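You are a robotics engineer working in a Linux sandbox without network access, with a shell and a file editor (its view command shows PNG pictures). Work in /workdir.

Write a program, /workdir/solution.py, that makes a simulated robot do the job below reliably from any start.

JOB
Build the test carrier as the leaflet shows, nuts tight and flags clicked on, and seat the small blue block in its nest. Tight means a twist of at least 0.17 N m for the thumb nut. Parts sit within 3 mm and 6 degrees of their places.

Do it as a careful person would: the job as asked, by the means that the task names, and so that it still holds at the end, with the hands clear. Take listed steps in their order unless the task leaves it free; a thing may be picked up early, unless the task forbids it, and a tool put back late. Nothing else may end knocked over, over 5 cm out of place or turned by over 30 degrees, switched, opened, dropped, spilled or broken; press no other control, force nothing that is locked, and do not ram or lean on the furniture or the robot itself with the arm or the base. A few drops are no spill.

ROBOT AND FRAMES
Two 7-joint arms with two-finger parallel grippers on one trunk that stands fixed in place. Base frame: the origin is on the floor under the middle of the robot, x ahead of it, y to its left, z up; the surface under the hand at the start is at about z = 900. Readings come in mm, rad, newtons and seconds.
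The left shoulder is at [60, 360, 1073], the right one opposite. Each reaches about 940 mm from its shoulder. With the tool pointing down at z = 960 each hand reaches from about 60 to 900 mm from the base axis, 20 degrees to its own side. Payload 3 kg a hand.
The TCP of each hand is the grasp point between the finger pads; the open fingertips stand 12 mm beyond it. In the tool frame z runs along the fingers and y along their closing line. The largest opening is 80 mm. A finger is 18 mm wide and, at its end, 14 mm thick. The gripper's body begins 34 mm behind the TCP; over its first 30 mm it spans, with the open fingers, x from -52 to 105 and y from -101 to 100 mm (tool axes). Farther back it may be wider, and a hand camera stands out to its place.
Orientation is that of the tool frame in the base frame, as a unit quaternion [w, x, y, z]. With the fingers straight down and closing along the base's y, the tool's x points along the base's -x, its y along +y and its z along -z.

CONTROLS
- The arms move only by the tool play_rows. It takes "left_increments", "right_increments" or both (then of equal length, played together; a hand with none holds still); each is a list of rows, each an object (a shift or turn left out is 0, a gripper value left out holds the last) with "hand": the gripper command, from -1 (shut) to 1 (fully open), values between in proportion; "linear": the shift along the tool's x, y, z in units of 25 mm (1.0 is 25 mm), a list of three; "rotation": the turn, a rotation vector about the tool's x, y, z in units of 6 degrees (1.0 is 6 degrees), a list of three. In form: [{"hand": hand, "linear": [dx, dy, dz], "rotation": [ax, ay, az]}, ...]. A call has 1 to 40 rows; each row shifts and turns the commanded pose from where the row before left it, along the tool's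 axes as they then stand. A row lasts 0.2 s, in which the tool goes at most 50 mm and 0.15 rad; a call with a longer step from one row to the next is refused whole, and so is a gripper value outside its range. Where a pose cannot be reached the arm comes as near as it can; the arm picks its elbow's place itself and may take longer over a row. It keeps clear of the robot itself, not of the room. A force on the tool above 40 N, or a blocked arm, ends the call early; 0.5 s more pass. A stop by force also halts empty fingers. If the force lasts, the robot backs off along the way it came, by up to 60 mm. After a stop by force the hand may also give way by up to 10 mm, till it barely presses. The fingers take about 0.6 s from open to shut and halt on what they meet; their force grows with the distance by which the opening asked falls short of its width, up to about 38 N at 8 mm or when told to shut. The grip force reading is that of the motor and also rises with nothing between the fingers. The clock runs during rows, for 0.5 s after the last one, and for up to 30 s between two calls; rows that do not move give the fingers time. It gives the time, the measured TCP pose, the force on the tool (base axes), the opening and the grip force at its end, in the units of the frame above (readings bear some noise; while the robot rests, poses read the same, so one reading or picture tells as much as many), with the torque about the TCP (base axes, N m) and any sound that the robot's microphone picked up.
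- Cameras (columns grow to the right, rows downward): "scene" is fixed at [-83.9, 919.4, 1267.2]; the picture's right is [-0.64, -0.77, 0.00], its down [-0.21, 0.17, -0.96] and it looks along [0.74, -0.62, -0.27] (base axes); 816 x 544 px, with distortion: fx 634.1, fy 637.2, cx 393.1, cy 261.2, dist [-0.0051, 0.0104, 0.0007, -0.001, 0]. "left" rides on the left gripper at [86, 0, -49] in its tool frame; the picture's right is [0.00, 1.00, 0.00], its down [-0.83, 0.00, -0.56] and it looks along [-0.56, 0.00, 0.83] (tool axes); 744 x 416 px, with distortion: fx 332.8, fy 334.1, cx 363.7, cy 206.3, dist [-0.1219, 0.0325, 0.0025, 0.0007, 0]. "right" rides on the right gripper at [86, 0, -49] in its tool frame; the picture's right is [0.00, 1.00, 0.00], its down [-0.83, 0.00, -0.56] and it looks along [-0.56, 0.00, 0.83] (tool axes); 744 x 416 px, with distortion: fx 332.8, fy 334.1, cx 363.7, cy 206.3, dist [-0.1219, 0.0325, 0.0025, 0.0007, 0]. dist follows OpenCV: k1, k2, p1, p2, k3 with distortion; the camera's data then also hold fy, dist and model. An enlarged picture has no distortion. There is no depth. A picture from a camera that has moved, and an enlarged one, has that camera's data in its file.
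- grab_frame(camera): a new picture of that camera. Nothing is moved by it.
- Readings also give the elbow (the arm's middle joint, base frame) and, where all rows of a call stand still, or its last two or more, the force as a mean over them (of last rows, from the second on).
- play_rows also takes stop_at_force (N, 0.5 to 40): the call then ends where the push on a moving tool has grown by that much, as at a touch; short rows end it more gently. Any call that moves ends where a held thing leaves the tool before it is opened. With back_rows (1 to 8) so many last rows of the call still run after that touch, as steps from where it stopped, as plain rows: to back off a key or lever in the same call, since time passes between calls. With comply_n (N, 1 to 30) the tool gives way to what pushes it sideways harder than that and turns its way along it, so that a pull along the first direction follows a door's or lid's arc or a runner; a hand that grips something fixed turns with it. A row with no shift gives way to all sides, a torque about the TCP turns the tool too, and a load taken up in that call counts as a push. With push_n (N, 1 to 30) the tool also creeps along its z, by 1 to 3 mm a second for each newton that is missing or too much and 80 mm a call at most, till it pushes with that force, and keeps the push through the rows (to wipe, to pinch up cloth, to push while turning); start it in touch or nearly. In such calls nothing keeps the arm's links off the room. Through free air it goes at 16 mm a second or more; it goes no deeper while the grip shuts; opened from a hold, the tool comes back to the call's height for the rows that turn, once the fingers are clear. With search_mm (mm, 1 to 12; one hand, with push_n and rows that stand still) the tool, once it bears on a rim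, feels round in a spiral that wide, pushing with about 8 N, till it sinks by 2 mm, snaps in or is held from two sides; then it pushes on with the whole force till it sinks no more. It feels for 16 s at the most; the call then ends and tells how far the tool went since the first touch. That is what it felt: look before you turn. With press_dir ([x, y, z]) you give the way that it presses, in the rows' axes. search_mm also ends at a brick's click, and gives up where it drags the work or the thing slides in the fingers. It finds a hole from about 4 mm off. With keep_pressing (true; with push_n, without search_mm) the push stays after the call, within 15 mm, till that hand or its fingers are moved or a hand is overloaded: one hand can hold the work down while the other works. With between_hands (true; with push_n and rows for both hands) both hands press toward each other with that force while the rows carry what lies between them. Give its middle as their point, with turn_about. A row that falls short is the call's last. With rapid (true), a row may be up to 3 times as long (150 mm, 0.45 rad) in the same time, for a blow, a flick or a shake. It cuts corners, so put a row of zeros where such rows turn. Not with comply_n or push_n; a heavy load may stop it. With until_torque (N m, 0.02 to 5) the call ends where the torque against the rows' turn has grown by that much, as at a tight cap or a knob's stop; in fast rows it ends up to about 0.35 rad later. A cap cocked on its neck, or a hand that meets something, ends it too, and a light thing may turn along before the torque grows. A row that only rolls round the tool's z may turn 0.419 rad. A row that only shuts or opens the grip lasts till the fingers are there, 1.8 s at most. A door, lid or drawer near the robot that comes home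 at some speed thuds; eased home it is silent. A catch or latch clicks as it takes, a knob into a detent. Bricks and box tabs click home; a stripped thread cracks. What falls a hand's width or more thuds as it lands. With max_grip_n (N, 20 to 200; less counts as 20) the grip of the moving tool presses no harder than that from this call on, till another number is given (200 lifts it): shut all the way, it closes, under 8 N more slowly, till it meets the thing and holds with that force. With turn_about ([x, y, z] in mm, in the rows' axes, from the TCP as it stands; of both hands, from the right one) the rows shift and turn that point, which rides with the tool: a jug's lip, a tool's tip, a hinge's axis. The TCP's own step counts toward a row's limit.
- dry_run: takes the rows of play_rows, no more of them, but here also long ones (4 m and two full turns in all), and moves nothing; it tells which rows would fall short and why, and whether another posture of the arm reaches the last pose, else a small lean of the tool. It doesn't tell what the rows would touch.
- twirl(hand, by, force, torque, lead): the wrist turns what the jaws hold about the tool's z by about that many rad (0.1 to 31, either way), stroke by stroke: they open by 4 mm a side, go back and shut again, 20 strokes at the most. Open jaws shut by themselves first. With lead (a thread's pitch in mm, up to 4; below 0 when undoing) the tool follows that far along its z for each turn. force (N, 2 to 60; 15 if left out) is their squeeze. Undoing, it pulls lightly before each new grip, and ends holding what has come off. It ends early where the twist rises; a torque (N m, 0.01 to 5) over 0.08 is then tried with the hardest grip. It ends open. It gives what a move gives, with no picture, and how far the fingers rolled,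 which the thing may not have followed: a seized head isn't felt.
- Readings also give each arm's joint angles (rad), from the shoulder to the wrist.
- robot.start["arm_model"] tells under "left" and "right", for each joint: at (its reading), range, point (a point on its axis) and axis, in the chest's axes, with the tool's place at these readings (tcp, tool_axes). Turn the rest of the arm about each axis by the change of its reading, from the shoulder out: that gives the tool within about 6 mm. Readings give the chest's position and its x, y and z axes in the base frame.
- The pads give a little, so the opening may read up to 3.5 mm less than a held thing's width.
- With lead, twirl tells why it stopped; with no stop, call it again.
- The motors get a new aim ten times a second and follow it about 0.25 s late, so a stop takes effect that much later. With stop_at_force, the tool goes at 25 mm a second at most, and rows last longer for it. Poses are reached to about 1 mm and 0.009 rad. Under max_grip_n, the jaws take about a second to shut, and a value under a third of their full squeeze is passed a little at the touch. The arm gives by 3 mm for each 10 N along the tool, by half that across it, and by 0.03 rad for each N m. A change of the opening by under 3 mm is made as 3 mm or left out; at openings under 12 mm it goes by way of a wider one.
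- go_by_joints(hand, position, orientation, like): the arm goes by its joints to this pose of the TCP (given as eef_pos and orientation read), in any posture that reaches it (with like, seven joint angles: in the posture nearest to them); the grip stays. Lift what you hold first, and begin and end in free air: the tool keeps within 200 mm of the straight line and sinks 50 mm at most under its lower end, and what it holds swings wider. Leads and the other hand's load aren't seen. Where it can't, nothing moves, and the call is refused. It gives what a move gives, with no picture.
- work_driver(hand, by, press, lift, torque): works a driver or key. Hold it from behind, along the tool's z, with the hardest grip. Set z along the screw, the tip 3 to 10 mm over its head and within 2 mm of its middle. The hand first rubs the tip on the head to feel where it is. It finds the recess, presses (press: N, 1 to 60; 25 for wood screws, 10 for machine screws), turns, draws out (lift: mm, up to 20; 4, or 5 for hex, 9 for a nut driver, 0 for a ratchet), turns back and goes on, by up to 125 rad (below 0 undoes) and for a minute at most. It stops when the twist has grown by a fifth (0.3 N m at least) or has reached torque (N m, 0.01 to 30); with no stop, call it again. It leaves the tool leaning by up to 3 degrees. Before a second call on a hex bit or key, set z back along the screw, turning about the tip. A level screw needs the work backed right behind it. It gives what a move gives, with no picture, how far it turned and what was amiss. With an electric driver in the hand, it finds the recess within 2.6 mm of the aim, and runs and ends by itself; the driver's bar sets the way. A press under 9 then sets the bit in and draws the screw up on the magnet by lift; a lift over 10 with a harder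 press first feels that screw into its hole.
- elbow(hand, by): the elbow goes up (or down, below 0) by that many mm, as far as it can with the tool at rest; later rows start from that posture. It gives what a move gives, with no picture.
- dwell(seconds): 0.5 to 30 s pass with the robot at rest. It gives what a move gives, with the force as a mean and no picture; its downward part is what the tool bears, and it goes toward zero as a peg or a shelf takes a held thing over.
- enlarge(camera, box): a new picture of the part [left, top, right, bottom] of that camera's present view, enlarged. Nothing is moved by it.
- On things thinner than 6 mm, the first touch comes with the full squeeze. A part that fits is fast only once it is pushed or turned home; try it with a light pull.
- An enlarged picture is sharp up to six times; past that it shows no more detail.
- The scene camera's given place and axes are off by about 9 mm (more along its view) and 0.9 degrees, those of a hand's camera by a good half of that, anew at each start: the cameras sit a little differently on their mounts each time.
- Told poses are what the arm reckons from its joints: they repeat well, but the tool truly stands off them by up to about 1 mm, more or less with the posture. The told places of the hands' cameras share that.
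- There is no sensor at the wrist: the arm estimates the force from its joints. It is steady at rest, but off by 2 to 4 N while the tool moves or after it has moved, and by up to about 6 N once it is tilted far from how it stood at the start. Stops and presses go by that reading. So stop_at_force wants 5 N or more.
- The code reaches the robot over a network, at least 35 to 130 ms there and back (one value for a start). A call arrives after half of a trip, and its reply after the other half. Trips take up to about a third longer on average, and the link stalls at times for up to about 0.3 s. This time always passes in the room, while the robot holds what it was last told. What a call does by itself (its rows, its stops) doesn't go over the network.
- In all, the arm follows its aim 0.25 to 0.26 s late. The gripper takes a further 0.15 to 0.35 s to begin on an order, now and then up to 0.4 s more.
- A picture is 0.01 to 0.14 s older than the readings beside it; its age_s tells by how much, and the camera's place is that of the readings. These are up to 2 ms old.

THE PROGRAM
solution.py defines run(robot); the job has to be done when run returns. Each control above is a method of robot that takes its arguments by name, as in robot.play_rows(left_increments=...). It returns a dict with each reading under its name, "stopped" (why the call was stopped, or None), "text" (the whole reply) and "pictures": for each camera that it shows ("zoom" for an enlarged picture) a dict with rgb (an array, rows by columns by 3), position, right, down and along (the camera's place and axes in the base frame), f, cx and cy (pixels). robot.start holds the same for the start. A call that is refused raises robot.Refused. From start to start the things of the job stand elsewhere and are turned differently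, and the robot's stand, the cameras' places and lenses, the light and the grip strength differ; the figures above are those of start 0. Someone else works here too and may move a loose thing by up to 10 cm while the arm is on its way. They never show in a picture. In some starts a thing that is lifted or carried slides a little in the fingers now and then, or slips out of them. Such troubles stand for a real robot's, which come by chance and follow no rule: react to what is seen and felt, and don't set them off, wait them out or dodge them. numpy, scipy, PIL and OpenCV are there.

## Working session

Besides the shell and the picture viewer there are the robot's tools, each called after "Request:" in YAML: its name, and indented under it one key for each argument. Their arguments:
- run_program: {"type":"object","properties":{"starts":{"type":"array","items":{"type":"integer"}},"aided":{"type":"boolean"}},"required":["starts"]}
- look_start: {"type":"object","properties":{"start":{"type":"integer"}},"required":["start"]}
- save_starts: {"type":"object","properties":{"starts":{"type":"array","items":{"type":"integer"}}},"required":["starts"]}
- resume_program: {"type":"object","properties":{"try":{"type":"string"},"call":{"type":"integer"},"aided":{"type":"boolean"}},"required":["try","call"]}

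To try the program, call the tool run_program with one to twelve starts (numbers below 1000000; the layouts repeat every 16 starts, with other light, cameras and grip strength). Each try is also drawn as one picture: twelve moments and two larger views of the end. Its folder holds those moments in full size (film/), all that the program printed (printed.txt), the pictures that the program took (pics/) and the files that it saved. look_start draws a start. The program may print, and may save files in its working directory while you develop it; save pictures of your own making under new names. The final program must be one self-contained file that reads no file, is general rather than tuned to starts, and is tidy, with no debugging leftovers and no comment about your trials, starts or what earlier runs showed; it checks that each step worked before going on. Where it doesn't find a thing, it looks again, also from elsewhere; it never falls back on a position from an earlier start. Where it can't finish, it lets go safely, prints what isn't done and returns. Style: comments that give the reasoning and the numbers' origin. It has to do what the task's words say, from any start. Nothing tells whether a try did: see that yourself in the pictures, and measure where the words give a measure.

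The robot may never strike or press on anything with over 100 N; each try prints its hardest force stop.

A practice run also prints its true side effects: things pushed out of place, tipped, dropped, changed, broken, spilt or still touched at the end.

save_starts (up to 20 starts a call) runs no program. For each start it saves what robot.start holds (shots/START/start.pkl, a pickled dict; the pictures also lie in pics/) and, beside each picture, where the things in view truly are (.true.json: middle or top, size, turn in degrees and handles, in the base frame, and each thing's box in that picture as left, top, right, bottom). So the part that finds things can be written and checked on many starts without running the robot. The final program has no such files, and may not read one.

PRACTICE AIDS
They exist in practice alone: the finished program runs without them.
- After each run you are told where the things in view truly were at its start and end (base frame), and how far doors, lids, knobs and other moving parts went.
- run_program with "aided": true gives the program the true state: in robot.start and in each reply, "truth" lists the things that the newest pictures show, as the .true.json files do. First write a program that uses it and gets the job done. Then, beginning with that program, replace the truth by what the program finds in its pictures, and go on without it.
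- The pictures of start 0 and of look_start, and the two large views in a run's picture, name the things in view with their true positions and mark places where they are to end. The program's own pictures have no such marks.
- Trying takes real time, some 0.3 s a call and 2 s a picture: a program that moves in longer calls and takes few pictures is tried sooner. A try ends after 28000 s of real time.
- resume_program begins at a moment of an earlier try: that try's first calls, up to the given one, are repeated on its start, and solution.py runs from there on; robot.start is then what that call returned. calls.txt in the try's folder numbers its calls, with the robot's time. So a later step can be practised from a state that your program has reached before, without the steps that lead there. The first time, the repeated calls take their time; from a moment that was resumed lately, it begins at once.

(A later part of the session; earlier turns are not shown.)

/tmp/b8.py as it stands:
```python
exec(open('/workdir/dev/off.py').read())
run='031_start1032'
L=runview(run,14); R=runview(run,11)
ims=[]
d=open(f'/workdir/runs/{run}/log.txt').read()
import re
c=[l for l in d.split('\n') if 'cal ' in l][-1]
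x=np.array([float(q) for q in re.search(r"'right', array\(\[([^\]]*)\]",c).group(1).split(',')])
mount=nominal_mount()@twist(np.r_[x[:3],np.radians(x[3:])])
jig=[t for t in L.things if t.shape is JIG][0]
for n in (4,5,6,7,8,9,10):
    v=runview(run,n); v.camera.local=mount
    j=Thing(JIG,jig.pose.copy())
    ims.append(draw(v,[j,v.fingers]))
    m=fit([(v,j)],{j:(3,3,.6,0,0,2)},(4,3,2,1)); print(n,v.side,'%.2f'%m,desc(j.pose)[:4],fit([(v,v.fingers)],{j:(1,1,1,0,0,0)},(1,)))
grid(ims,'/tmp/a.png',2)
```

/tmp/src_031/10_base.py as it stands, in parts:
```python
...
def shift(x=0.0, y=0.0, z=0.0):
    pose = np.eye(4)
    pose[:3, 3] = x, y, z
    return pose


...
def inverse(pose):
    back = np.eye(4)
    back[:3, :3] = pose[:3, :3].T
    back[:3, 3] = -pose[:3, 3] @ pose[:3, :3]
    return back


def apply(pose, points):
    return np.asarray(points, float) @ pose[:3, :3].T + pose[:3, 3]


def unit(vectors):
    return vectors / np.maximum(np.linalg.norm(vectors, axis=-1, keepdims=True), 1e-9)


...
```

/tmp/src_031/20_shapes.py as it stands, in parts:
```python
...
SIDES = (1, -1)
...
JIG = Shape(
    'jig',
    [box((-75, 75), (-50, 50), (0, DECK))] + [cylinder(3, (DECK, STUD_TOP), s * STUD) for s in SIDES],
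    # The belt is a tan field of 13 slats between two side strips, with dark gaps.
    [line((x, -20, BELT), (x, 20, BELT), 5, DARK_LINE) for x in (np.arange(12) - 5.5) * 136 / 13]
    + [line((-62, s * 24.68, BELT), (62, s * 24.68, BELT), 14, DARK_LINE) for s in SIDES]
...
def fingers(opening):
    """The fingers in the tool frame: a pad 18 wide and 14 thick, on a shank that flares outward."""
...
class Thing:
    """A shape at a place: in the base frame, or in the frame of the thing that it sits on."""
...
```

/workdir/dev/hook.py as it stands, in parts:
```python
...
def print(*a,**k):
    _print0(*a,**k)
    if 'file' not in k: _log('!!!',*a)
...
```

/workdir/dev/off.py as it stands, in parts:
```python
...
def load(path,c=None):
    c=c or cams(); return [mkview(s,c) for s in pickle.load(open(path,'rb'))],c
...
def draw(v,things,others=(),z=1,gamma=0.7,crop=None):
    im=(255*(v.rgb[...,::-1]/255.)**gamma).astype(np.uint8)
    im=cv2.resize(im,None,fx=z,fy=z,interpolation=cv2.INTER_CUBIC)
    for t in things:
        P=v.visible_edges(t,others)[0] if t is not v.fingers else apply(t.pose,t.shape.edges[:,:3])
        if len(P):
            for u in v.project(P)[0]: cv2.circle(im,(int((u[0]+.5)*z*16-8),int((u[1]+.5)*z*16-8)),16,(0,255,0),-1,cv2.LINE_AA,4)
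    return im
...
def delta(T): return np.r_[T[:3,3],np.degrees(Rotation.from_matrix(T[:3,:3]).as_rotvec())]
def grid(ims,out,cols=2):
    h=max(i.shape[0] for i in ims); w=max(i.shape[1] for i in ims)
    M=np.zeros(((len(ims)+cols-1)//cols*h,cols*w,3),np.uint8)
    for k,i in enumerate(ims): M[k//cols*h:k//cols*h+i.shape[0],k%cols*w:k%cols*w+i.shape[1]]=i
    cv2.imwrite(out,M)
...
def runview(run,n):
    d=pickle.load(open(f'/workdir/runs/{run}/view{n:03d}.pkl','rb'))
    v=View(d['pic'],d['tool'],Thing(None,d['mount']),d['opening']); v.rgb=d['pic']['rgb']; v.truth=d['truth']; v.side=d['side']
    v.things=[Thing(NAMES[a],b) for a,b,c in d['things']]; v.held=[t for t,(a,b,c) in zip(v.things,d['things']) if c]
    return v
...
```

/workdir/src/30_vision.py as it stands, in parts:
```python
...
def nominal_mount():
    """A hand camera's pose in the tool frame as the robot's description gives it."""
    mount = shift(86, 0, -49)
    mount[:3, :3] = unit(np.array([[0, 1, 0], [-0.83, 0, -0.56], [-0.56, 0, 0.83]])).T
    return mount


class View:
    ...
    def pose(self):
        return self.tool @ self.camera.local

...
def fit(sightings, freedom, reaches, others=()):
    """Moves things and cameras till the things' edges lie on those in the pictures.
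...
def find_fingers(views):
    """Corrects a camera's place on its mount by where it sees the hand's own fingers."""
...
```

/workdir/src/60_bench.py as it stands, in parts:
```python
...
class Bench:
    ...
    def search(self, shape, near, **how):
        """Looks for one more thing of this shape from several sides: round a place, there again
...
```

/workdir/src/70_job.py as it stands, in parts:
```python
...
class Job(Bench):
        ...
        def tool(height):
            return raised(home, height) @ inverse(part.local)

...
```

```bash
cd /workdir; head -60 runs/031_start1031/log.txt | cut -c1-200; cat dev/off.py
```

```text
> survey [0 real, 1 cpu]
  #1 t1 l play_ n3 [ 438.3  294.  1239.8   54.9   -0.     0. ] F [1.1, 1.4, 1.3] w 80.0 J [0.1, -0.5, 0.1] sw 17 (1s) 
  #2 t3 r play_ n4 [ 622.1 -222.6 1239.8  -58.7   -0.     0. ] F [0.7, 0.7, -0.6] w 80.0 J [0.2, 0.1, 0.1] sw 2 (1s) 
  #3 t6 r play_ n13 hand80 [ 339.6 -519.4 1250.1  -15.3   -0.1   -0.1] F [-0.2, 0.7, 0.5] w 80.0 J [-0.1, -0.8, -0.3] sw 83 (3s) 
  #4 t7 l play_ n4 hand80 [ 450.3  270.  1240.3   58.    11.8   -0.1] F [2.9, -0.6, 1.8] w 80.0 J [0.1, -0.4, 0.1] sw 12 (3s) 
  #5 look 0 left
  #6 t9 l play_ n7 hand80 [ 449.6  110.1 1239.9   77.9   12.1    0.1] F [3.1, 0.5, 1.0] w 80.0 J [0.2, -0.2, 0.3] sw 17 (2s) 
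  #7 look 1 left
  #8 t12 l play_ n7 hand80 [ 620.4  109.3 1219.6   69.1    6.1   -0.1] F [1.5, 0.8, 0.7] w 80.0 J [0.2, 0.3, 0.3] sw 13 (1s) 
  #9 look 2 left
  #10 t14 l play_ n7 hand80 [ 620.3  269.9 1220.1   53.7    6.1   -0.1] F [0.4, 0.3, 1.8] w 80.0 J [0.0, 0.1, 0.2] sw 4 (1s) 
  #11 look 3 left
> calibrate [21 real, 3 cpu]
    cal 1.00 [610.5 163.2 899.9 170.3] ('left', array([ 3.12, -4.53,  1.14, -0.54, -0.38, -0.28])) ('right', array([0., 0., 0., 0., 0., 0.]))
  #12 t20 l play_ n12 hand80 [ 339.2  518.6 1250.4   15.6    0.2    0.1] F [1.8, 2.0, 2.9] w 80.0 J [-0.2, -0.7, -0.2] sw 58 (4s) 
  #13 t22 r play_ n10 hand80 [ 450.  -250.5 1239.8  -60.5   11.9    0.1] F [-0.3, 1.6, -0.5] w 80.0 J [0.1, -0.3, 0.2] sw 18 (3s) 
  #14 look 4 right
  #15 t24 r play_ n7 hand80 [ 451.3  -90.  1240.1  -79.6   12.1   -0.1] F [0.8, -0.9, 0.0] w 80.0 J [0.2, -0.2, 0.4] sw 16 (2s) 
  #16 look 5 right
  #17 t26 r play_ n7 hand80 [ 620.   -91.2 1219.7  -71.     6.3   -0. ] F [-0.5, 0.5, 1.0] w 80.0 J [0.2, 0.3, 0.3] sw 17 (2s) 
  #18 look 6 right
  #19 t28 r play_ n6 hand80 [ 619.5 -250.2 1220.2  -55.8    6.     0.2] F [0.5, 0.0, 0.2] w 80.0 J [-0.0, 0.1, 0.2] sw 5 (3s) 
  #20 look 7 right
> calibrate [44 real, 4 cpu]
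    cal 0.85 [610.  162.6 899.7 170.4] ('right', array([ 2.85, -1.49, 15.29, -0.17,  0.17,  0.16])) ('left', array([ 3.25, -4.37,  1.05, -0.43, -0.47, -0.3 ]))
  #21 t38 r play_ n25 hand80 [ 595.1  176.9 1018.8   59.5   20.5    0. ] F [0.6, -1.1, 1.0] w 80.0 J [0.5, 0.8, 0.5] sw 57 (8s) 
  #22 look 8 right
  #23 t41 r play_ n11 hand80 [ 589.6  154.4 1020.   120.7   19.8   -0.1] F [-0.1, -0.2, -0.6] w 80.0 J [0.1, 0.6, 0.8] sw 102 (2s) 
  #24 look 9 right
  #25 t50 r play_ n40 hand80 [ 480.2  148.4 1020.6 -131.9   20.    -0. ] F [0.6, -0.1, 0.2] w 80.0 J [0.5, 0.4, 0.4] sw 26 (7s) 
  #26 t52 r play_ n6 [ 623.6  143.9 1019.9 -131.6   20.3    0.2] F [-0.5, 0.7, -0.3] w 80.0 J [0.5, 0.8, 0.3] sw 18 (3s) 
  #27 look 10 right
> calibrate [76 real, 8 cpu]
    cal 0.94 [610.4 164.  897.3 171.5] ('right', array([-1.63,  0.76, 13.92,  1.57,  2.41, -0.7 ])) ('left', array([ 3.25, -4.37,  1.05, -0.43, -0.47, -0.3 ]))
> calibrate [76 real, 8 cpu]
    cal 0.70 [610.4 164.1 897.1 171.5] ('right', array([-1.74,  0.82, 14.02,  1.61,  2.42, -0.77])) ('left', array([ 3.25, -4.37,  1.05, -0.43, -0.47, -0.3 ]))
  #28 t57 r play_ n21 hand80 [ 340.  -519.6 1252.1  -15.2    0.2   -0.3] F [-0.5, -0.8, 1.5] w 80.0 J [-0.1, -0.8, -0.3] sw 91 (5s) 
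  #29 t62 l play_ n19 hand80 [ 626.7  146.5 1021.6   20.6   19.9   -0. ] F [5.4, 0.9, -0.8] w 80.0 J [0.3, 0.4, 0.2] sw 16 (6s) 
  #30 look 11 left
  #31 t65 l play_ n11 hand80 [ 633.5  168.7 1019.4   78.4   19.9    0.3] F [2.2, 1.9, -0.2] w 80.0 J [0.2, 0.4, 0.0] sw 1 (3s) 
  #32 look 12 left
  #33 t70 l play_ n22 hand80 [ 597.1  144.1 1020.   -52.9   19.9    0.1] F [1.3, 2.3, 0.7] w 80.0 J [0.2, 0.1, 0.3] sw 16 (5s) 
  #34 look 13 left
> calibrate [103 real, 9 cpu]
    cal 1.00 [610.6 163.4 899.7 170.3] ('left', array([ 2.98, -4.61,  1.31, -0.6 , -0.32, -0.33])) ('right', array([-1.74,  0.82, 14.02,  1.61,  2.42, -0.77]))
> calibrate [104 real, 9 cpu]
    cal 1.00 [610.6 163.4 899.8 170.3] ('left', array([ 3.05, -4.49,  1.21, -0.54, -0.33, -0.28])) ('right', array([-1.74,  0.82, 14.02,  1.61,  2.42, -0.77]))
> search [116 real, 14 cpu]
  #35 t76 l play_ n5 hand80 [ 600.9  105.2 1110.   -49.6   19.8    0. ] F [1.2, 2.4, 0.6] w 80.0 J [0.3, 0.1, 0.3] sw 15 (6s) 
  #36 look 14 left
  #37 t79 l play_ n11 hand80 [ 605.8  101.4 1110.7 -110.1   20.2   -0.4] F [0.0, 2.3, 1.9] w 80.0 J [0.2, -0.0, 0.3] sw 2 (4s) 
  #38 look 15 left
  #39 t84 l play_ n22 hand80 [ 594.6  103.2 1108.9   25.6   19.8   -0.3] F [4.0, -1.9, 2.0] w 80.0 J [0.3, 0.3, 0.2] sw 16 (5s) 
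  #40 look 16 left
    recheck v14 jig 0.3;
  #41 t88 l play_ n7 hand80 [ 600.9  264.5 1110.8   -4.8   19.9    0.1] F [4.3, -1.4, 0.2] w 80.0 J [0.1, 0.1, 0.1] sw 8 (4s) 
  #42 look 17 left
  #43 t91 l play_ n11 hand80 [ 606.6  265.2 1109.9  -65.5   20.2   -0.2] F [2.0, 1.4, 1.1] w 80.0 J [0.1, -0.1, 0.1] sw 2 (3s) 
  #44 look 18 left
  #45 t98 l play_ n30 hand80 [ 600.2  256.1 1110.4   86.    20.    -0.2] F [0.8, -0.3, 0.3] w 80.0 J [0.1, 0.2, -0.0] sw 5 (7s) 
import sys,glob,pickle,json,time,os
import numpy as np, cv2
np.set_printoptions(precision=2,suppress=True,linewidth=200)
for f in sorted(glob.glob('/workdir/src/*.py')): exec(compile(open(f).read(),f,'exec'))
def qpose(p,q):
    T=shift(*p); T[:3,:3]=Rotation.from_quat([*q[1:],q[0]]).as_matrix(); return T
def pinhole(p):
    if 'dist' not in p: return p
    K=np.array([[p['f'],0,p['cx']],[0,p['fy'],p['cy']],[0,0,1]]); N=K.copy(); N[1,1]=p['f']
    return dict(rgb=cv2.undistort(p['rgb'],K,np.array(p['dist']),None,N),f=p['f'],cx=p['cx'],cy=p['cy'])
def mkview(s,cams):
    h=s['hand']; r=s['read']; p=pinhole(s['pic'])
    v=View(p,qpose(r[h+'_eef_pos'],r[h+'_orientation']),cams[h],r[h+'_width']); v.rgb=p['rgb']; v.tag=s['tag']; v.hand=h
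    return v
def cams(): return {h:Thing(None,nominal_mount()) for h in ('left','right')}
def load(path,c=None):
    c=c or cams(); return [mkview(s,c) for s in pickle.load(open(path,'rb'))],c
def survey(n): return load(glob.glob(f'/workdir/runs/01[12]_start{n}/shots.pkl')[0])
def cal0():
    x=np.load('/workdir/dev/cal0_tool.npy'); a=np.arctan2(.5615,.8275)
    A0=np.array([[0,1,0],[-np.cos(a),0,-np.sin(a)],[-np.sin(a),0,np.cos(a)]])
    T=shift(*(np.array([85.6,0,-48.5])+x[4:7])); T[:3,:3]=(Rotation.from_rotvec(x[7:10]).as_matrix()@A0).T; return T
SH={'belt jig':'JIG','belt bracket':'BRACKET','carrier puck':'PUCK','spacer':'SPACER','washer':'WASHER','small block':'BLOCK','thumb nut':'NUT','sensor flag':'FLAG'}
def truth(n):
    T={}
    for c in ('scene','left','right'):
        for t in json.load(open(f'/workdir/shots/{n%16}/pics/000_{c}.true.json'))['things']: T[(t['name'],tuple(t['centre']))]=t
    out=[]
    for t in T.values():
        if t['name'] in SH:
            s=globals()[SH[t['name']]]; out.append(Thing(s,shift(*t['centre'][:2],COUNTER+(REST if s in(BRACKET,WASHER) else 0))@turn('z',t['yaw'])))
    return out
def draw(v,things,others=(),z=1,gamma=0.7,crop=None):
    im=(255*(v.rgb[...,::-1]/255.)**gamma).astype(np.uint8)
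    im=cv2.resize(im,None,fx=z,fy=z,interpolation=cv2.INTER_CUBIC)
    for t in things:
        P=v.visible_edges(t,others)[0] if t is not v.fingers else apply(t.pose,t.shape.edges[:,:3])
        if len(P):
            for u in v.project(P)[0]: cv2.circle(im,(int((u[0]+.5)*z*16-8),int((u[1]+.5)*z*16-8)),16,(0,255,0),-1,cv2.LINE_AA,4)
    return im
def desc(T):
    return np.r_[T[:3,3],Rotation.from_matrix(T[:3,:3]).as_euler('ZYX',degrees=True)]
def delta(T): return np.r_[T[:3,3],np.degrees(Rotation.from_matrix(T[:3,:3]).as_rotvec())]
def grid(ims,out,cols=2):
    h=max(i.shape[0] for i in ims); w=max(i.shape[1] for i in ims)
    M=np.zeros(((len(ims)+cols-1)//cols*h,cols*w,3),np.uint8)
    for k,i in enumerate(ims): M[k//cols*h:k//cols*h+i.shape[0],k%cols*w:k%cols*w+i.shape[1]]=i
    cv2.imwrite(out,M)
NAMES={s.name:s for s in (JIG,REST_BAR,RAIL,BRACKET,SPACER,PUCK,WASHER,NUT,FLAG,BLOCK,CUP,MEASURE,LEAFLET,BOTTLES)}
def runview(run,n):
    d=pickle.load(open(f'/workdir/runs/{run}/view{n:03d}.pkl','rb'))
    v=View(d['pic'],d['tool'],Thing(None,d['mount']),d['opening']); v.rgb=d['pic']['rgb']; v.truth=d['truth']; v.side=d['side']
    v.things=[Thing(NAMES[a],b) for a,b,c in d['things']]; v.held=[t for t,(a,b,c) in zip(v.things,d['things']) if c]
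    return v
def rect(v,F,u,w,k=1.5):
    a,b=np.meshgrid(np.arange(u[0],u[1],1/k),np.arange(w[1],w[0],-1/k))
    uv=v.project(apply(F,np.c_[a.ravel(),b.ravel(),0*a.ravel()]))[0].astype(np.float32).reshape(*a.shape,2)
    return cv2.remap(v.rgb[...,::-1].copy(),uv[...,0],uv[...,1],cv2.INTER_CUBIC)
class FakeRobot:
    def __init__(s,n): s.start=pickle.load(open(f'/workdir/shots/{n%16}/start.pkl','rb'))
def runjob(run,n):
    """A Job with the things as they were known at view n of a run (stack linked to the jig)."""
    v=runview(run,n); job=Job(FakeRobot(int(run.split('start')[1]))); job.seen=v.things; job.jig,=job.all(JIG)
    for t in job.seen:
        if t is not job.jig and t not in v.held and apart(t.pose,job.jig.pose)<45 and t.pose[2,3]>920: t.put(t.pose,job.jig)
    if job.arms[0].side!=v.side: job.arms.reverse()
    a=job.arms[0]; a.camera=v.camera; r=a.readings; r[a.side+'_eef_pos']=v.tool[:3,3]; q=Rotation.from_matrix(v.tool[:3,:3]).as_quat(); r[a.side+'_orientation']=[q[3],*q[:3]]; a.aim=a.pose
    for t in v.held: t.put(t.pose,a)
    return job,v
def top(things,out,x=(330,830),y=(-330,430),k=1.6,extra=()):
    im=np.full((int((x[1]-x[0])*k),int((y[1]-y[0])*k),3),255,np.uint8)
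    for t in list(things)+list(extra):
        P=t.points(); P=P[np.argsort(P[:,2])]
        for p in P:
            c=cv2.applyColorMap(np.uint8([[np.clip((p[2]-900)*2.5,0,255)]]),cv2.COLORMAP_JET)[0,0]
            cv2.circle(im,(int((y[1]-p[1])*k),int((x[1]-p[0])*k)),1,[int(q) for q in c],-1)
    if out: cv2.imwrite(out,im)
    return im
def crop(v,things,centre,r_mm=45,size=440,others=None):
    c,d=v.project(np.array([centre],float)); c=c[0]; r=r_mm*v.lens[0,0]/d[0]; z=size/(2*r); x0,y0=c[0]-r,c[1]-r
    im=cv2.warpAffine((255*(v.rgb[...,::-1]/255.)**0.7).astype(np.uint8),np.float32([[z,0,-x0*z],[0,z,-y0*z]]),(size,size),flags=cv2.INTER_CUBIC)
    for t,col in zip(things,((0,255,0),(0,0,255),(255,0,255),(255,255,0))*5):
        P=v.visible_edges(t,others or [])[0]
        if len(P):
            for u in v.project(P)[0]: cv2.circle(im,(int((u[0]-x0)*z),int((u[1]-y0)*z)),1,col,-1)
    return im
```

```bash
cd /workdir; export OMP_NUM_THREADS=1 OPENBLAS_NUM_THREADS=1; sed -i "s/031_start1032/031_start1031/" /tmp/b8.py; python /tmp/b8.py; for r in runs/031_start*; do echo $r $(grep "cal " $r/log.txt | tail -1 | cut -c40-220); done
```

```text
4 right 0.55 [606.69 163.55 899.92 170.3 ] 1.0
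5 right 0.64 [609.46 164.46 899.69 170.27] 1.0
6 right 0.53 [609.43 164.5  900.16 170.83] 0.9791666666666666
7 right 0.41 [612.3  160.57 899.57 170.34] 1.0
8 right 0.97 [610.47 164.18 897.27 171.6 ] 1.0
9 right 0.75 [610.45 164.12 898.61 171.58] 1.0
10 right 0.98 [610.27 163.87 897.38 171.61] 0.9583333333333334
runs/031_start1020 ('left', array([ 0.31, 1.4 , 6.54, -0.18, -0.48, -0.53])) ('right', array([-5.8 , -0.8 , 1.49, 0.16, 0.34, 0.68]))
runs/031_start1023 ('left', array([ 0.95, -0.83, -3.6 , -0.23, 0.18, 0.12])) ('right', array([-0.92, -2.15, -2.38, -1.15, -0.19, 0.09]))
runs/031_start1024 ('left', array([ 2.83, -0.97, -2.77, -0.27, 0.22, -0.26])) ('right', array([-1.71, -2.14, -1.11, -0.17, 0.37, -0.21]))
runs/031_start1026 ('left', array([-1.7 , -0.59, -6.29, -0.33, 0.02, 0.46])) ('right', array([ 1.04, 2.03, -7.5 , 0.01, 0.13, 0.62]))
runs/031_start1027 ('left', array([-3.61, 1.07, -4.09, -0.14, 0.25, 0.17])) ('right', array([ 0.05, -2.37, -0.31, -0.18, 0.1 , 0.01]))
runs/031_start1028 ('left', array([ 1.73, -0.13, 0.9 , -0.68, -0.18, -0.51])) ('right', array([ 3.76, -4.04, 7.56, -0.26, -0.09, 0.1 ]))
runs/031_start1030 ('left', array([-0.07, -2.05, -5.47, -0.89, -0.02, 0.03])) ('right', array([ 0.35, 2.71, 2.11, -0.13, 0.39, 0.08]))
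runs/031_start1031 ('left', array([ 3.05, -4.49, 1.21, -0.54, -0.33, -0.28])) ('right', array([-1.74, 0.82, 14.02, 1.61, 2.42, -0.77]))
runs/031_start1032 ('left', array([ 2.67, 0.92, -3.54, -0.73, 0. , -0.12])) ('right', array([ 1.24, -1.24, -0.81, -0.43, -0.16, 0.33]))
runs/031_start1035 ('left', array([-1.22, -2.27, 2.45, 0.06, 0.01, -0.54])) ('right', array([-0.53, 3.08, -0.11, 0.38, 0.1 , 0.2 ]))
runs/031_start1036 ('left', array([ 1.13, 5.57, -10. , -0.1 , 0.19, -0.24])) ('right', array([ 0.53, 4.94, -11.53, -0.31, 0.1 , 0.11]))
runs/031_start1039 ('left', array([ 0.49, -4.24, -0.29, 0.16, -0.05, -0.12])) ('right', array([ 1.2 , -0.44, -0.38, -0.21, 0.31, 0.05]))
```

View /tmp/a.png

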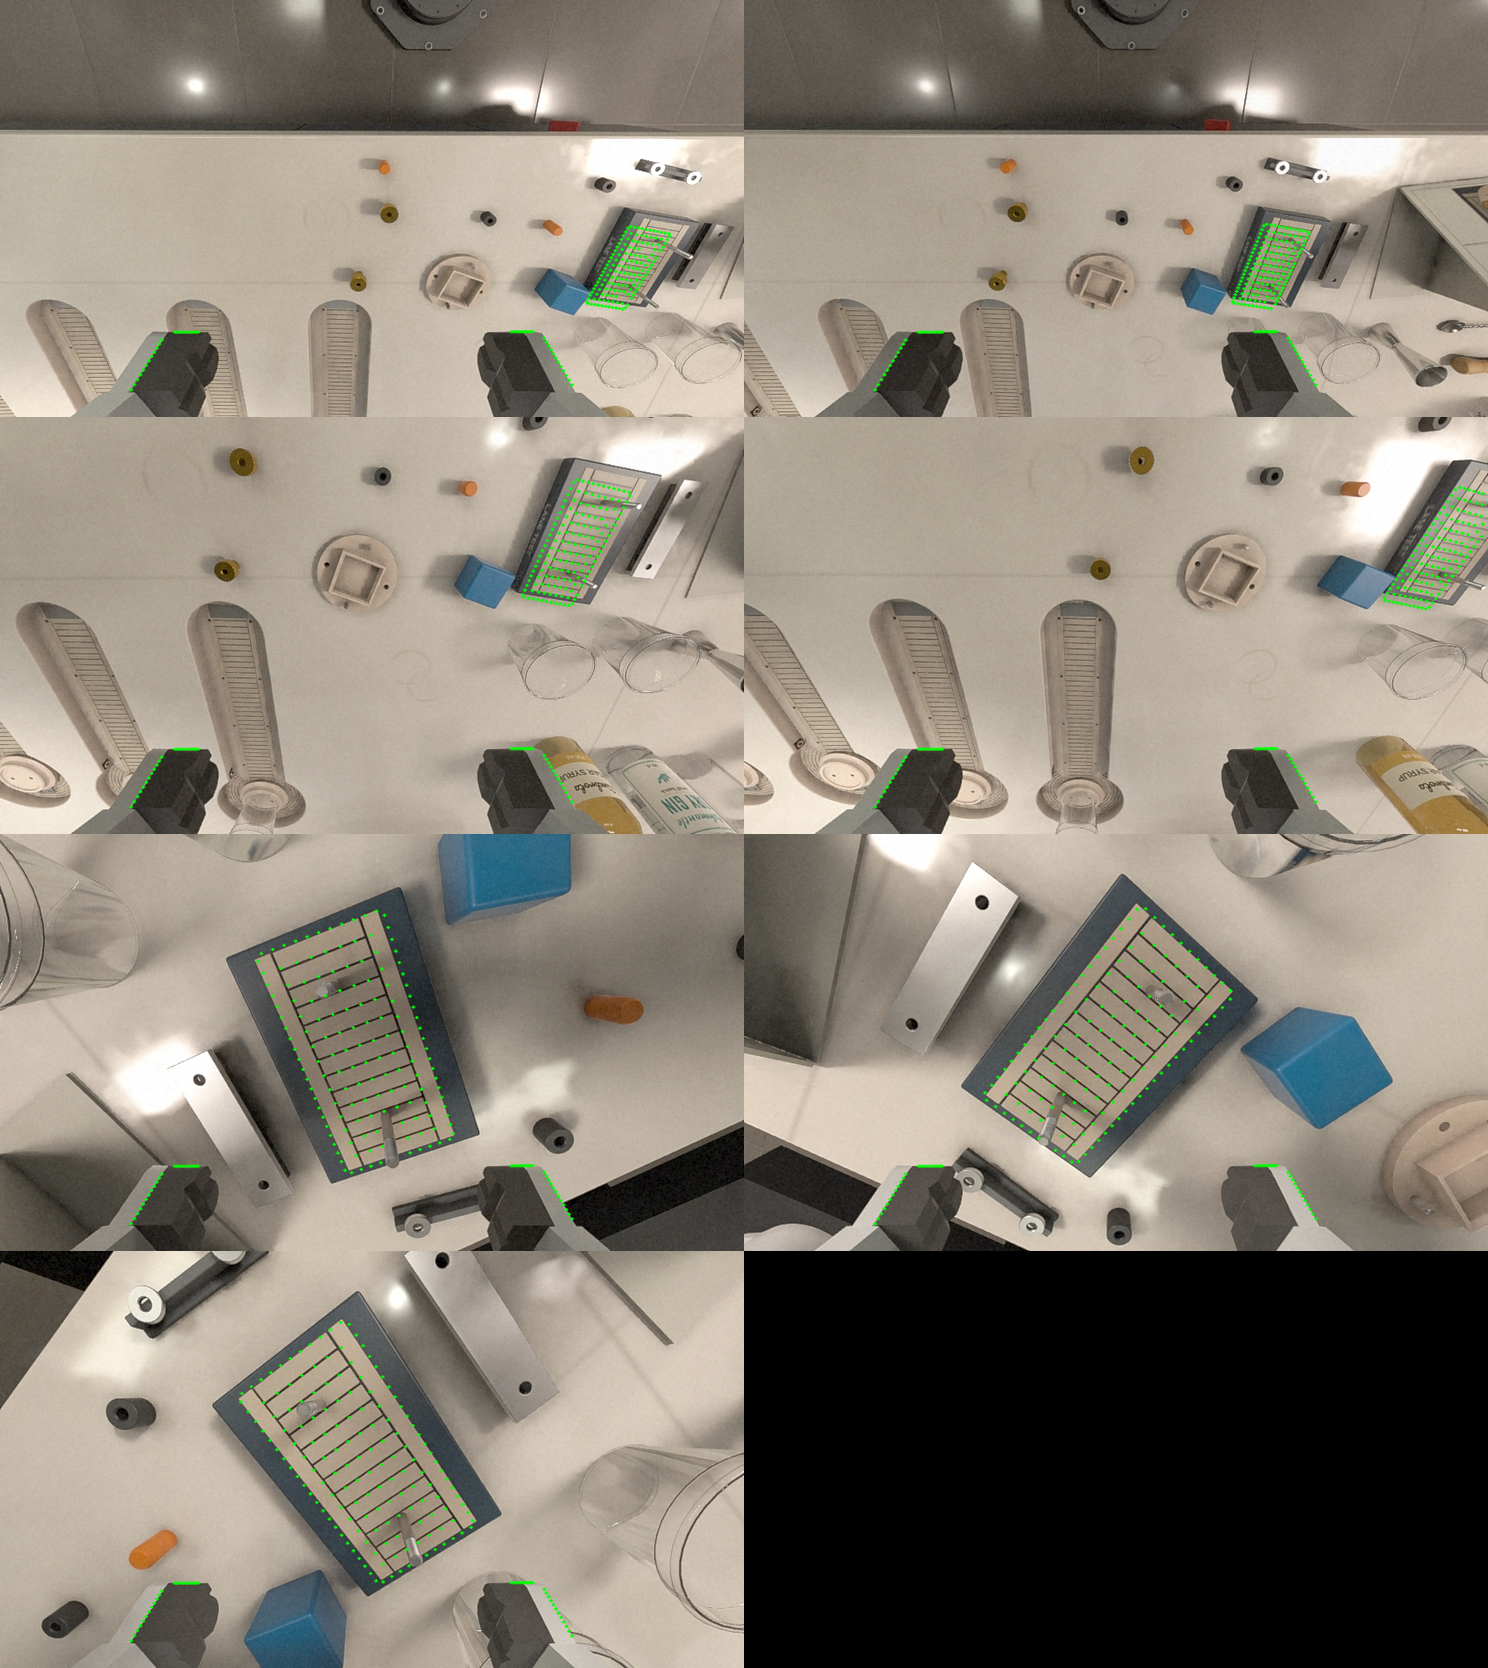

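```bash
cd /workdir; export OMP_NUM_THREADS=1 OPENBLAS_NUM_THREADS=1; cat > /tmp/c1.py <<'E'
exec(open('/workdir/dev/off.py').read())
run='031_start1031'
cam=Thing(None,nominal_mount())
vs=[runview(run,n) for n in range(4,11)]
for v in vs: v.camera=cam
print(find_fingers(vs[:4]), delta(inverse(nominal_mount())@cam.local))
ims=[]
for n in (2,5):
    im=draw(vs[n],[vs[n].fingers],z=3); ims.append(im[900:,200:1950])
# calibrate on the jig alone
L=runview(run,14); jig=[t for t in L.things if t.shape is JIG][0]
best=[]
for z in (-5,0,5,10,15):
    cam.local=nominal_mount()@shift(z=z); j=Thing(JIG,jig.pose.copy())
    m=fit([(v,j) for v in vs],{cam:(5,5,5,.6,.6,.6)},(6,4,2.5,1.5,1)); print(z,'%.2f'%m,delta(inverse(nominal_mount())@cam.local)); best.append((m,cam.local))
cam.local=max(best,key=lambda b:b[0])[1]
for n in (2,5):
    im=draw(vs[n],[vs[n].fingers],z=3); ims.append(im[900:,200:1950])
grid(ims,'/tmp/a.png',1)
E
python /tmp/c1.py
```

```text
0.9947916666666666 [ 2.98 -1.25 15.18  0.03  0.04  0.12]
-5 0.31 [  3.33  -3.07 -10.83  -0.45  -0.8    0.25]
0 0.43 [ 4.32 -0.7  -2.72 -0.16 -1.05 -0.23]
5 0.52 [-0.62  5.53  7.74  0.83  0.21 -0.67]
10 0.47 [-3.1   1.96 12.87 -0.05  0.36  0.21]
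15 0.61 [-1.32  2.29 13.23 -0.17 -0.54 -0.07]
```

View /tmp/a.png

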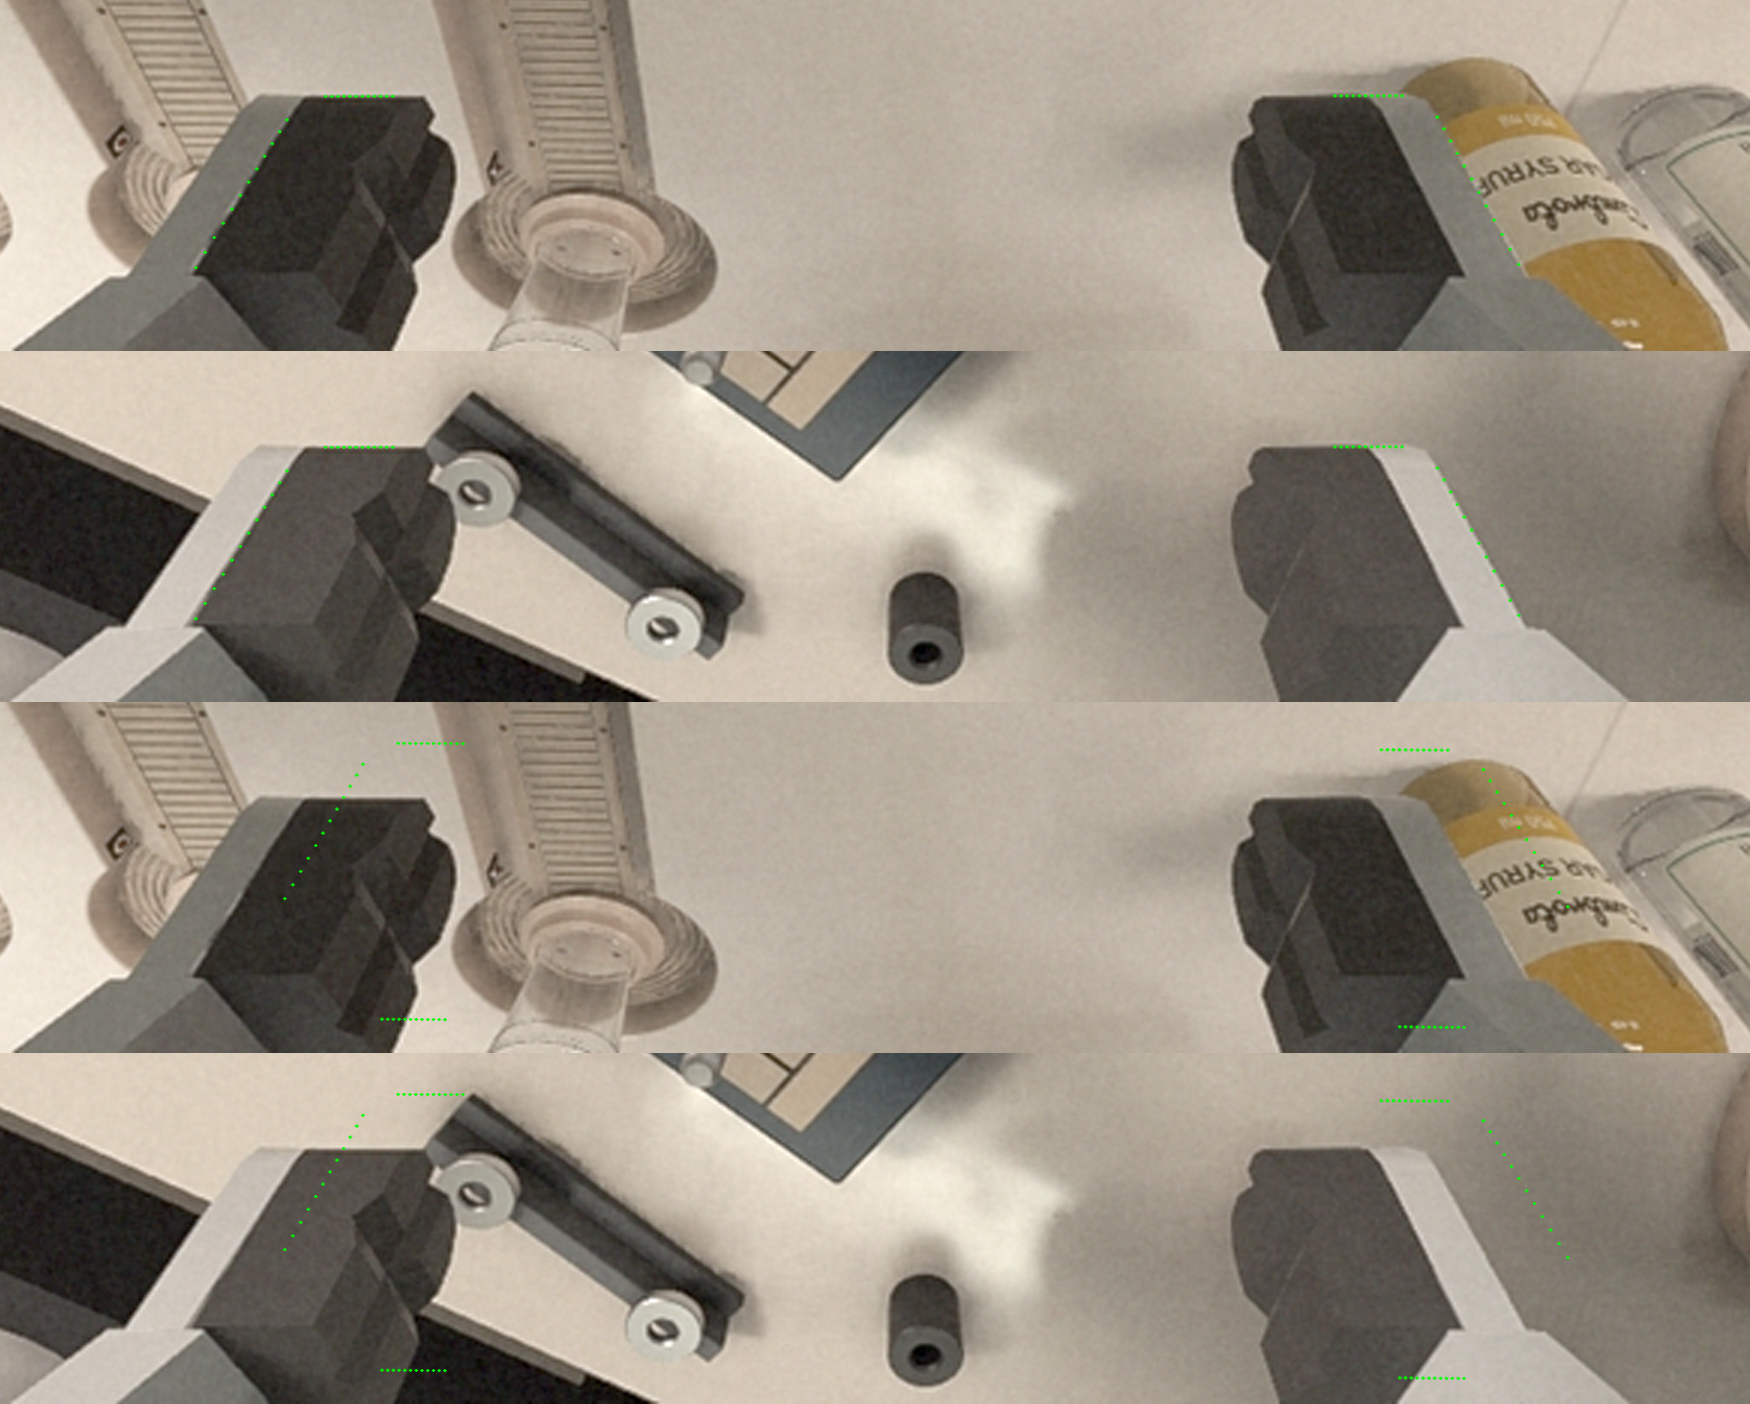

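```bash
cd /workdir; export OMP_NUM_THREADS=1 OPENBLAS_NUM_THREADS=1; ls runs | wc -l; ls -d runs/*/ | while read r; do [ -f $r/view007.pkl ] && echo $r; done | wc -l; df -h /workdir | tail -1; cat > /tmp/c2.py <<'E'
exec(open('/workdir/dev/off.py').read())
import re
out={}
for r in sorted(glob.glob('/workdir/runs/*/view007.pkl')):
    run=r.split('/')[-2]
    try: vs=[runview(run,n) for n in range(8)]
    except Exception as e: continue
    log=open(f'/workdir/runs/{run}/log.txt').read()
    cals=[l for l in log.split('\n') if 'cal ' in l]
    for side in ('left','right'):
        V=[v for v in vs if v.side==side and v.tool[2,3]>1200 and v.opening>78][:4]
        if len(V)<4 or not cals: continue
        m=re.search(r"'%s', array\(\[([^\]]*)\]"%side,cals[-1])
        if not m: continue
        x=np.array([float(q) for q in m.group(1).split(',')])
        key=(run.split('start')[1],side)
        out[key]=(run,x,np.max([v.image.mean(2) for v in V],0).astype(np.float16),V[0].lens,V[0].opening)
pickle.dump(out,open('/tmp/fing.pkl','wb')); print(len(out))
X=np.array([o[1] for o in out.values()]); print(X.mean(0),X.std(0),np.abs(X).max(0))
E
python /tmp/c2.py
```

```text
128
93
/dev/vda        252G   14G   69G  17% /Traceback (most recent call last):
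  File "/tmp/c2.py", line 11, in <module>
    V=[v for v in vs if v.side==side and v.tool[2,3]>1200 and v.opening>78][:4]
                                                              ^^^^^^^^^
AttributeError: 'View' object has no attribute 'opening'
```

```bash
cd /workdir; export OMP_NUM_THREADS=1 OPENBLAS_NUM_THREADS=1; sed -i "s/v.side=d\['side'\]/v.side=d['side']; v.opening=d['opening']/" dev/off.py; python /tmp/c2.py
```

```text
142
[ 0.37 -0.33 -0.07 -0.26  0.03  0.08] [2.9  3.02 6.12 0.37 0.37 0.32] [ 9.25  8.32 16.64  1.61  2.42  1.01]
```

```bash
cd /workdir; export OMP_NUM_THREADS=1 OPENBLAS_NUM_THREADS=1; cat > /tmp/c3.py <<'E'
exec(open('/workdir/dev/off.py').read())
D=pickle.load(open('/tmp/fing.pkl','rb'))
errors=np.stack(np.meshgrid(np.arange(-12.5,12.6,1.25),np.arange(-12.5,12.6,1.25),np.arange(-25,25.1,1.25)),-1).reshape(-1,1,3)
mount=nominal_mount()
res={}
for key,(run,x,im,lens,op) in D.items():
    b=cv2.GaussianBlur(im.astype(np.float32),(0,0),1.5)
    edges=fingers(round(op,1)).edges
    inward=1.2*unit(np.cross(edges[:,:3]-mount[:3,3],edges[:,3:6]))
    sh=[]
    for side in SIDES:
        local=(apply(inverse(mount),edges[:,:3]+side*inward)-errors)@lens.T
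        px=(local[...,:2]/local[...,2:]).astype(np.float32)
        sh.append(np.log(cv2.remap(b,px[...,0],px[...,1],cv2.INTER_LINEAR,borderMode=cv2.BORDER_REPLICATE)))
    d=sh[1]-sh[0]
    S={'c.5':np.clip(d,-.5,.5).mean(1),'c1':np.clip(d,-1,1).mean(1),'c2':d.mean(1),
       'c.5-.25in':(np.clip(d,-.5,.5)-.25*sh[0]).mean(1),'c.5-.5in':(np.clip(d,-.5,.5)-.5*sh[0]).mean(1),'c.3-.3in':(np.clip(d,-.3,.3)-.3*sh[0]).mean(1),'c1-.5in':(np.clip(d,-1,1)-.5*sh[0]).mean(1)}
    for k,s in S.items():
        i=s.argmax(); e=errors[i,0]
        w=np.linalg.norm((errors[:,0]-e)*(1,1,.4),axis=1)
        res.setdefault(k,[]).append((key,e,e-x[:3],s[i]-s[w>3.0].max(),s[i]))
for k,R in res.items():
    E=np.array([r[2] for r in R]); M=np.array([r[3] for r in R])
    print(k,'err std',E.std(0),'max',np.abs(E).max(0),'margin min/5%/med',M.min().round(3),np.percentile(M,5).round(3),np.median(M).round(3))
    for r in R:
        if np.linalg.norm(r[2]*(1,1,.4))>3 or r[0]==('1031','right'): print('    ',r)
E
python /tmp/c3.py
```

```text
c.5 err std [0.8  0.73 1.21] max [4.24 2.2  5.86] margin min/5%/med 0.001 0.01 0.027
     (('40', 'left'), array([-1.25, -2.5 , 18.75]), array([-1.52,  2.15,  5.46]), np.float32(0.0039901733), np.float32(0.34922674))
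     (('86', 'right'), array([ 1.25,  2.5 , 22.5 ]), array([-1.21,  2.2 ,  5.86]), np.float32(0.012853682), np.float32(0.35777107))
     (('1031', 'right'), array([ 2.5 , -1.25, 15.  ]), array([ 4.24, -2.07,  0.98]), np.float32(0.0007740557), np.float32(0.34791026))
c1 err std [0.92 0.8  0.62] max [6.74 3.32 2.77] margin min/5%/med 0.072 0.104 0.2
     (('1031', 'right'), array([ 5.  , -2.5 , 11.25]), array([ 6.74, -3.32, -2.77]), np.float32(0.096114755), np.float32(0.6691753))
c2 err std [0.9  0.74 0.72] max [6.74 3.32 2.15] margin min/5%/med 0.097 0.17 0.28
     (('1031', 'right'), array([ 5. , -2.5, 12.5]), array([ 6.74, -3.32, -1.52]), np.float32(0.12863666), np.float32(0.81472725))
c.5-.25in err std [0.91 0.75 0.81] max [6.74 4.57 3.06] margin min/5%/med 0.048 0.068 0.119
     (('1031', 'right'), array([ 5.  , -3.75, 11.25]), array([ 6.74, -4.57, -2.77]), np.float32(0.05938214), np.float32(-0.61427677))
c.5-.5in err std [0.91 0.77 0.77] max [6.74 4.57 3.06] margin min/5%/med 0.101 0.119 0.179
     (('1031', 'right'), array([ 5.  , -3.75, 11.25]), array([ 6.74, -4.57, -2.77]), np.float32(0.12492907), np.float32(-1.5667471))
c.3-.3in err std [0.9  0.74 0.81] max [6.74 4.57 3.72] margin min/5%/med 0.054 0.07 0.1
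     (('1031', 'right'), array([ 5.  , -3.75, 11.25]), array([ 6.74, -4.57, -2.77]), np.float32(0.06958455), np.float32(-0.9381042))
c1-.5in err std [0.91 0.77 0.7 ] max [6.74 4.57 2.77] margin min/5%/med 0.171 0.217 0.29
     (('1031', 'right'), array([ 5.  , -3.75, 11.25]), array([ 6.74, -4.57, -2.77]), np.float32(0.22599244), np.float32(-1.2458758))
```

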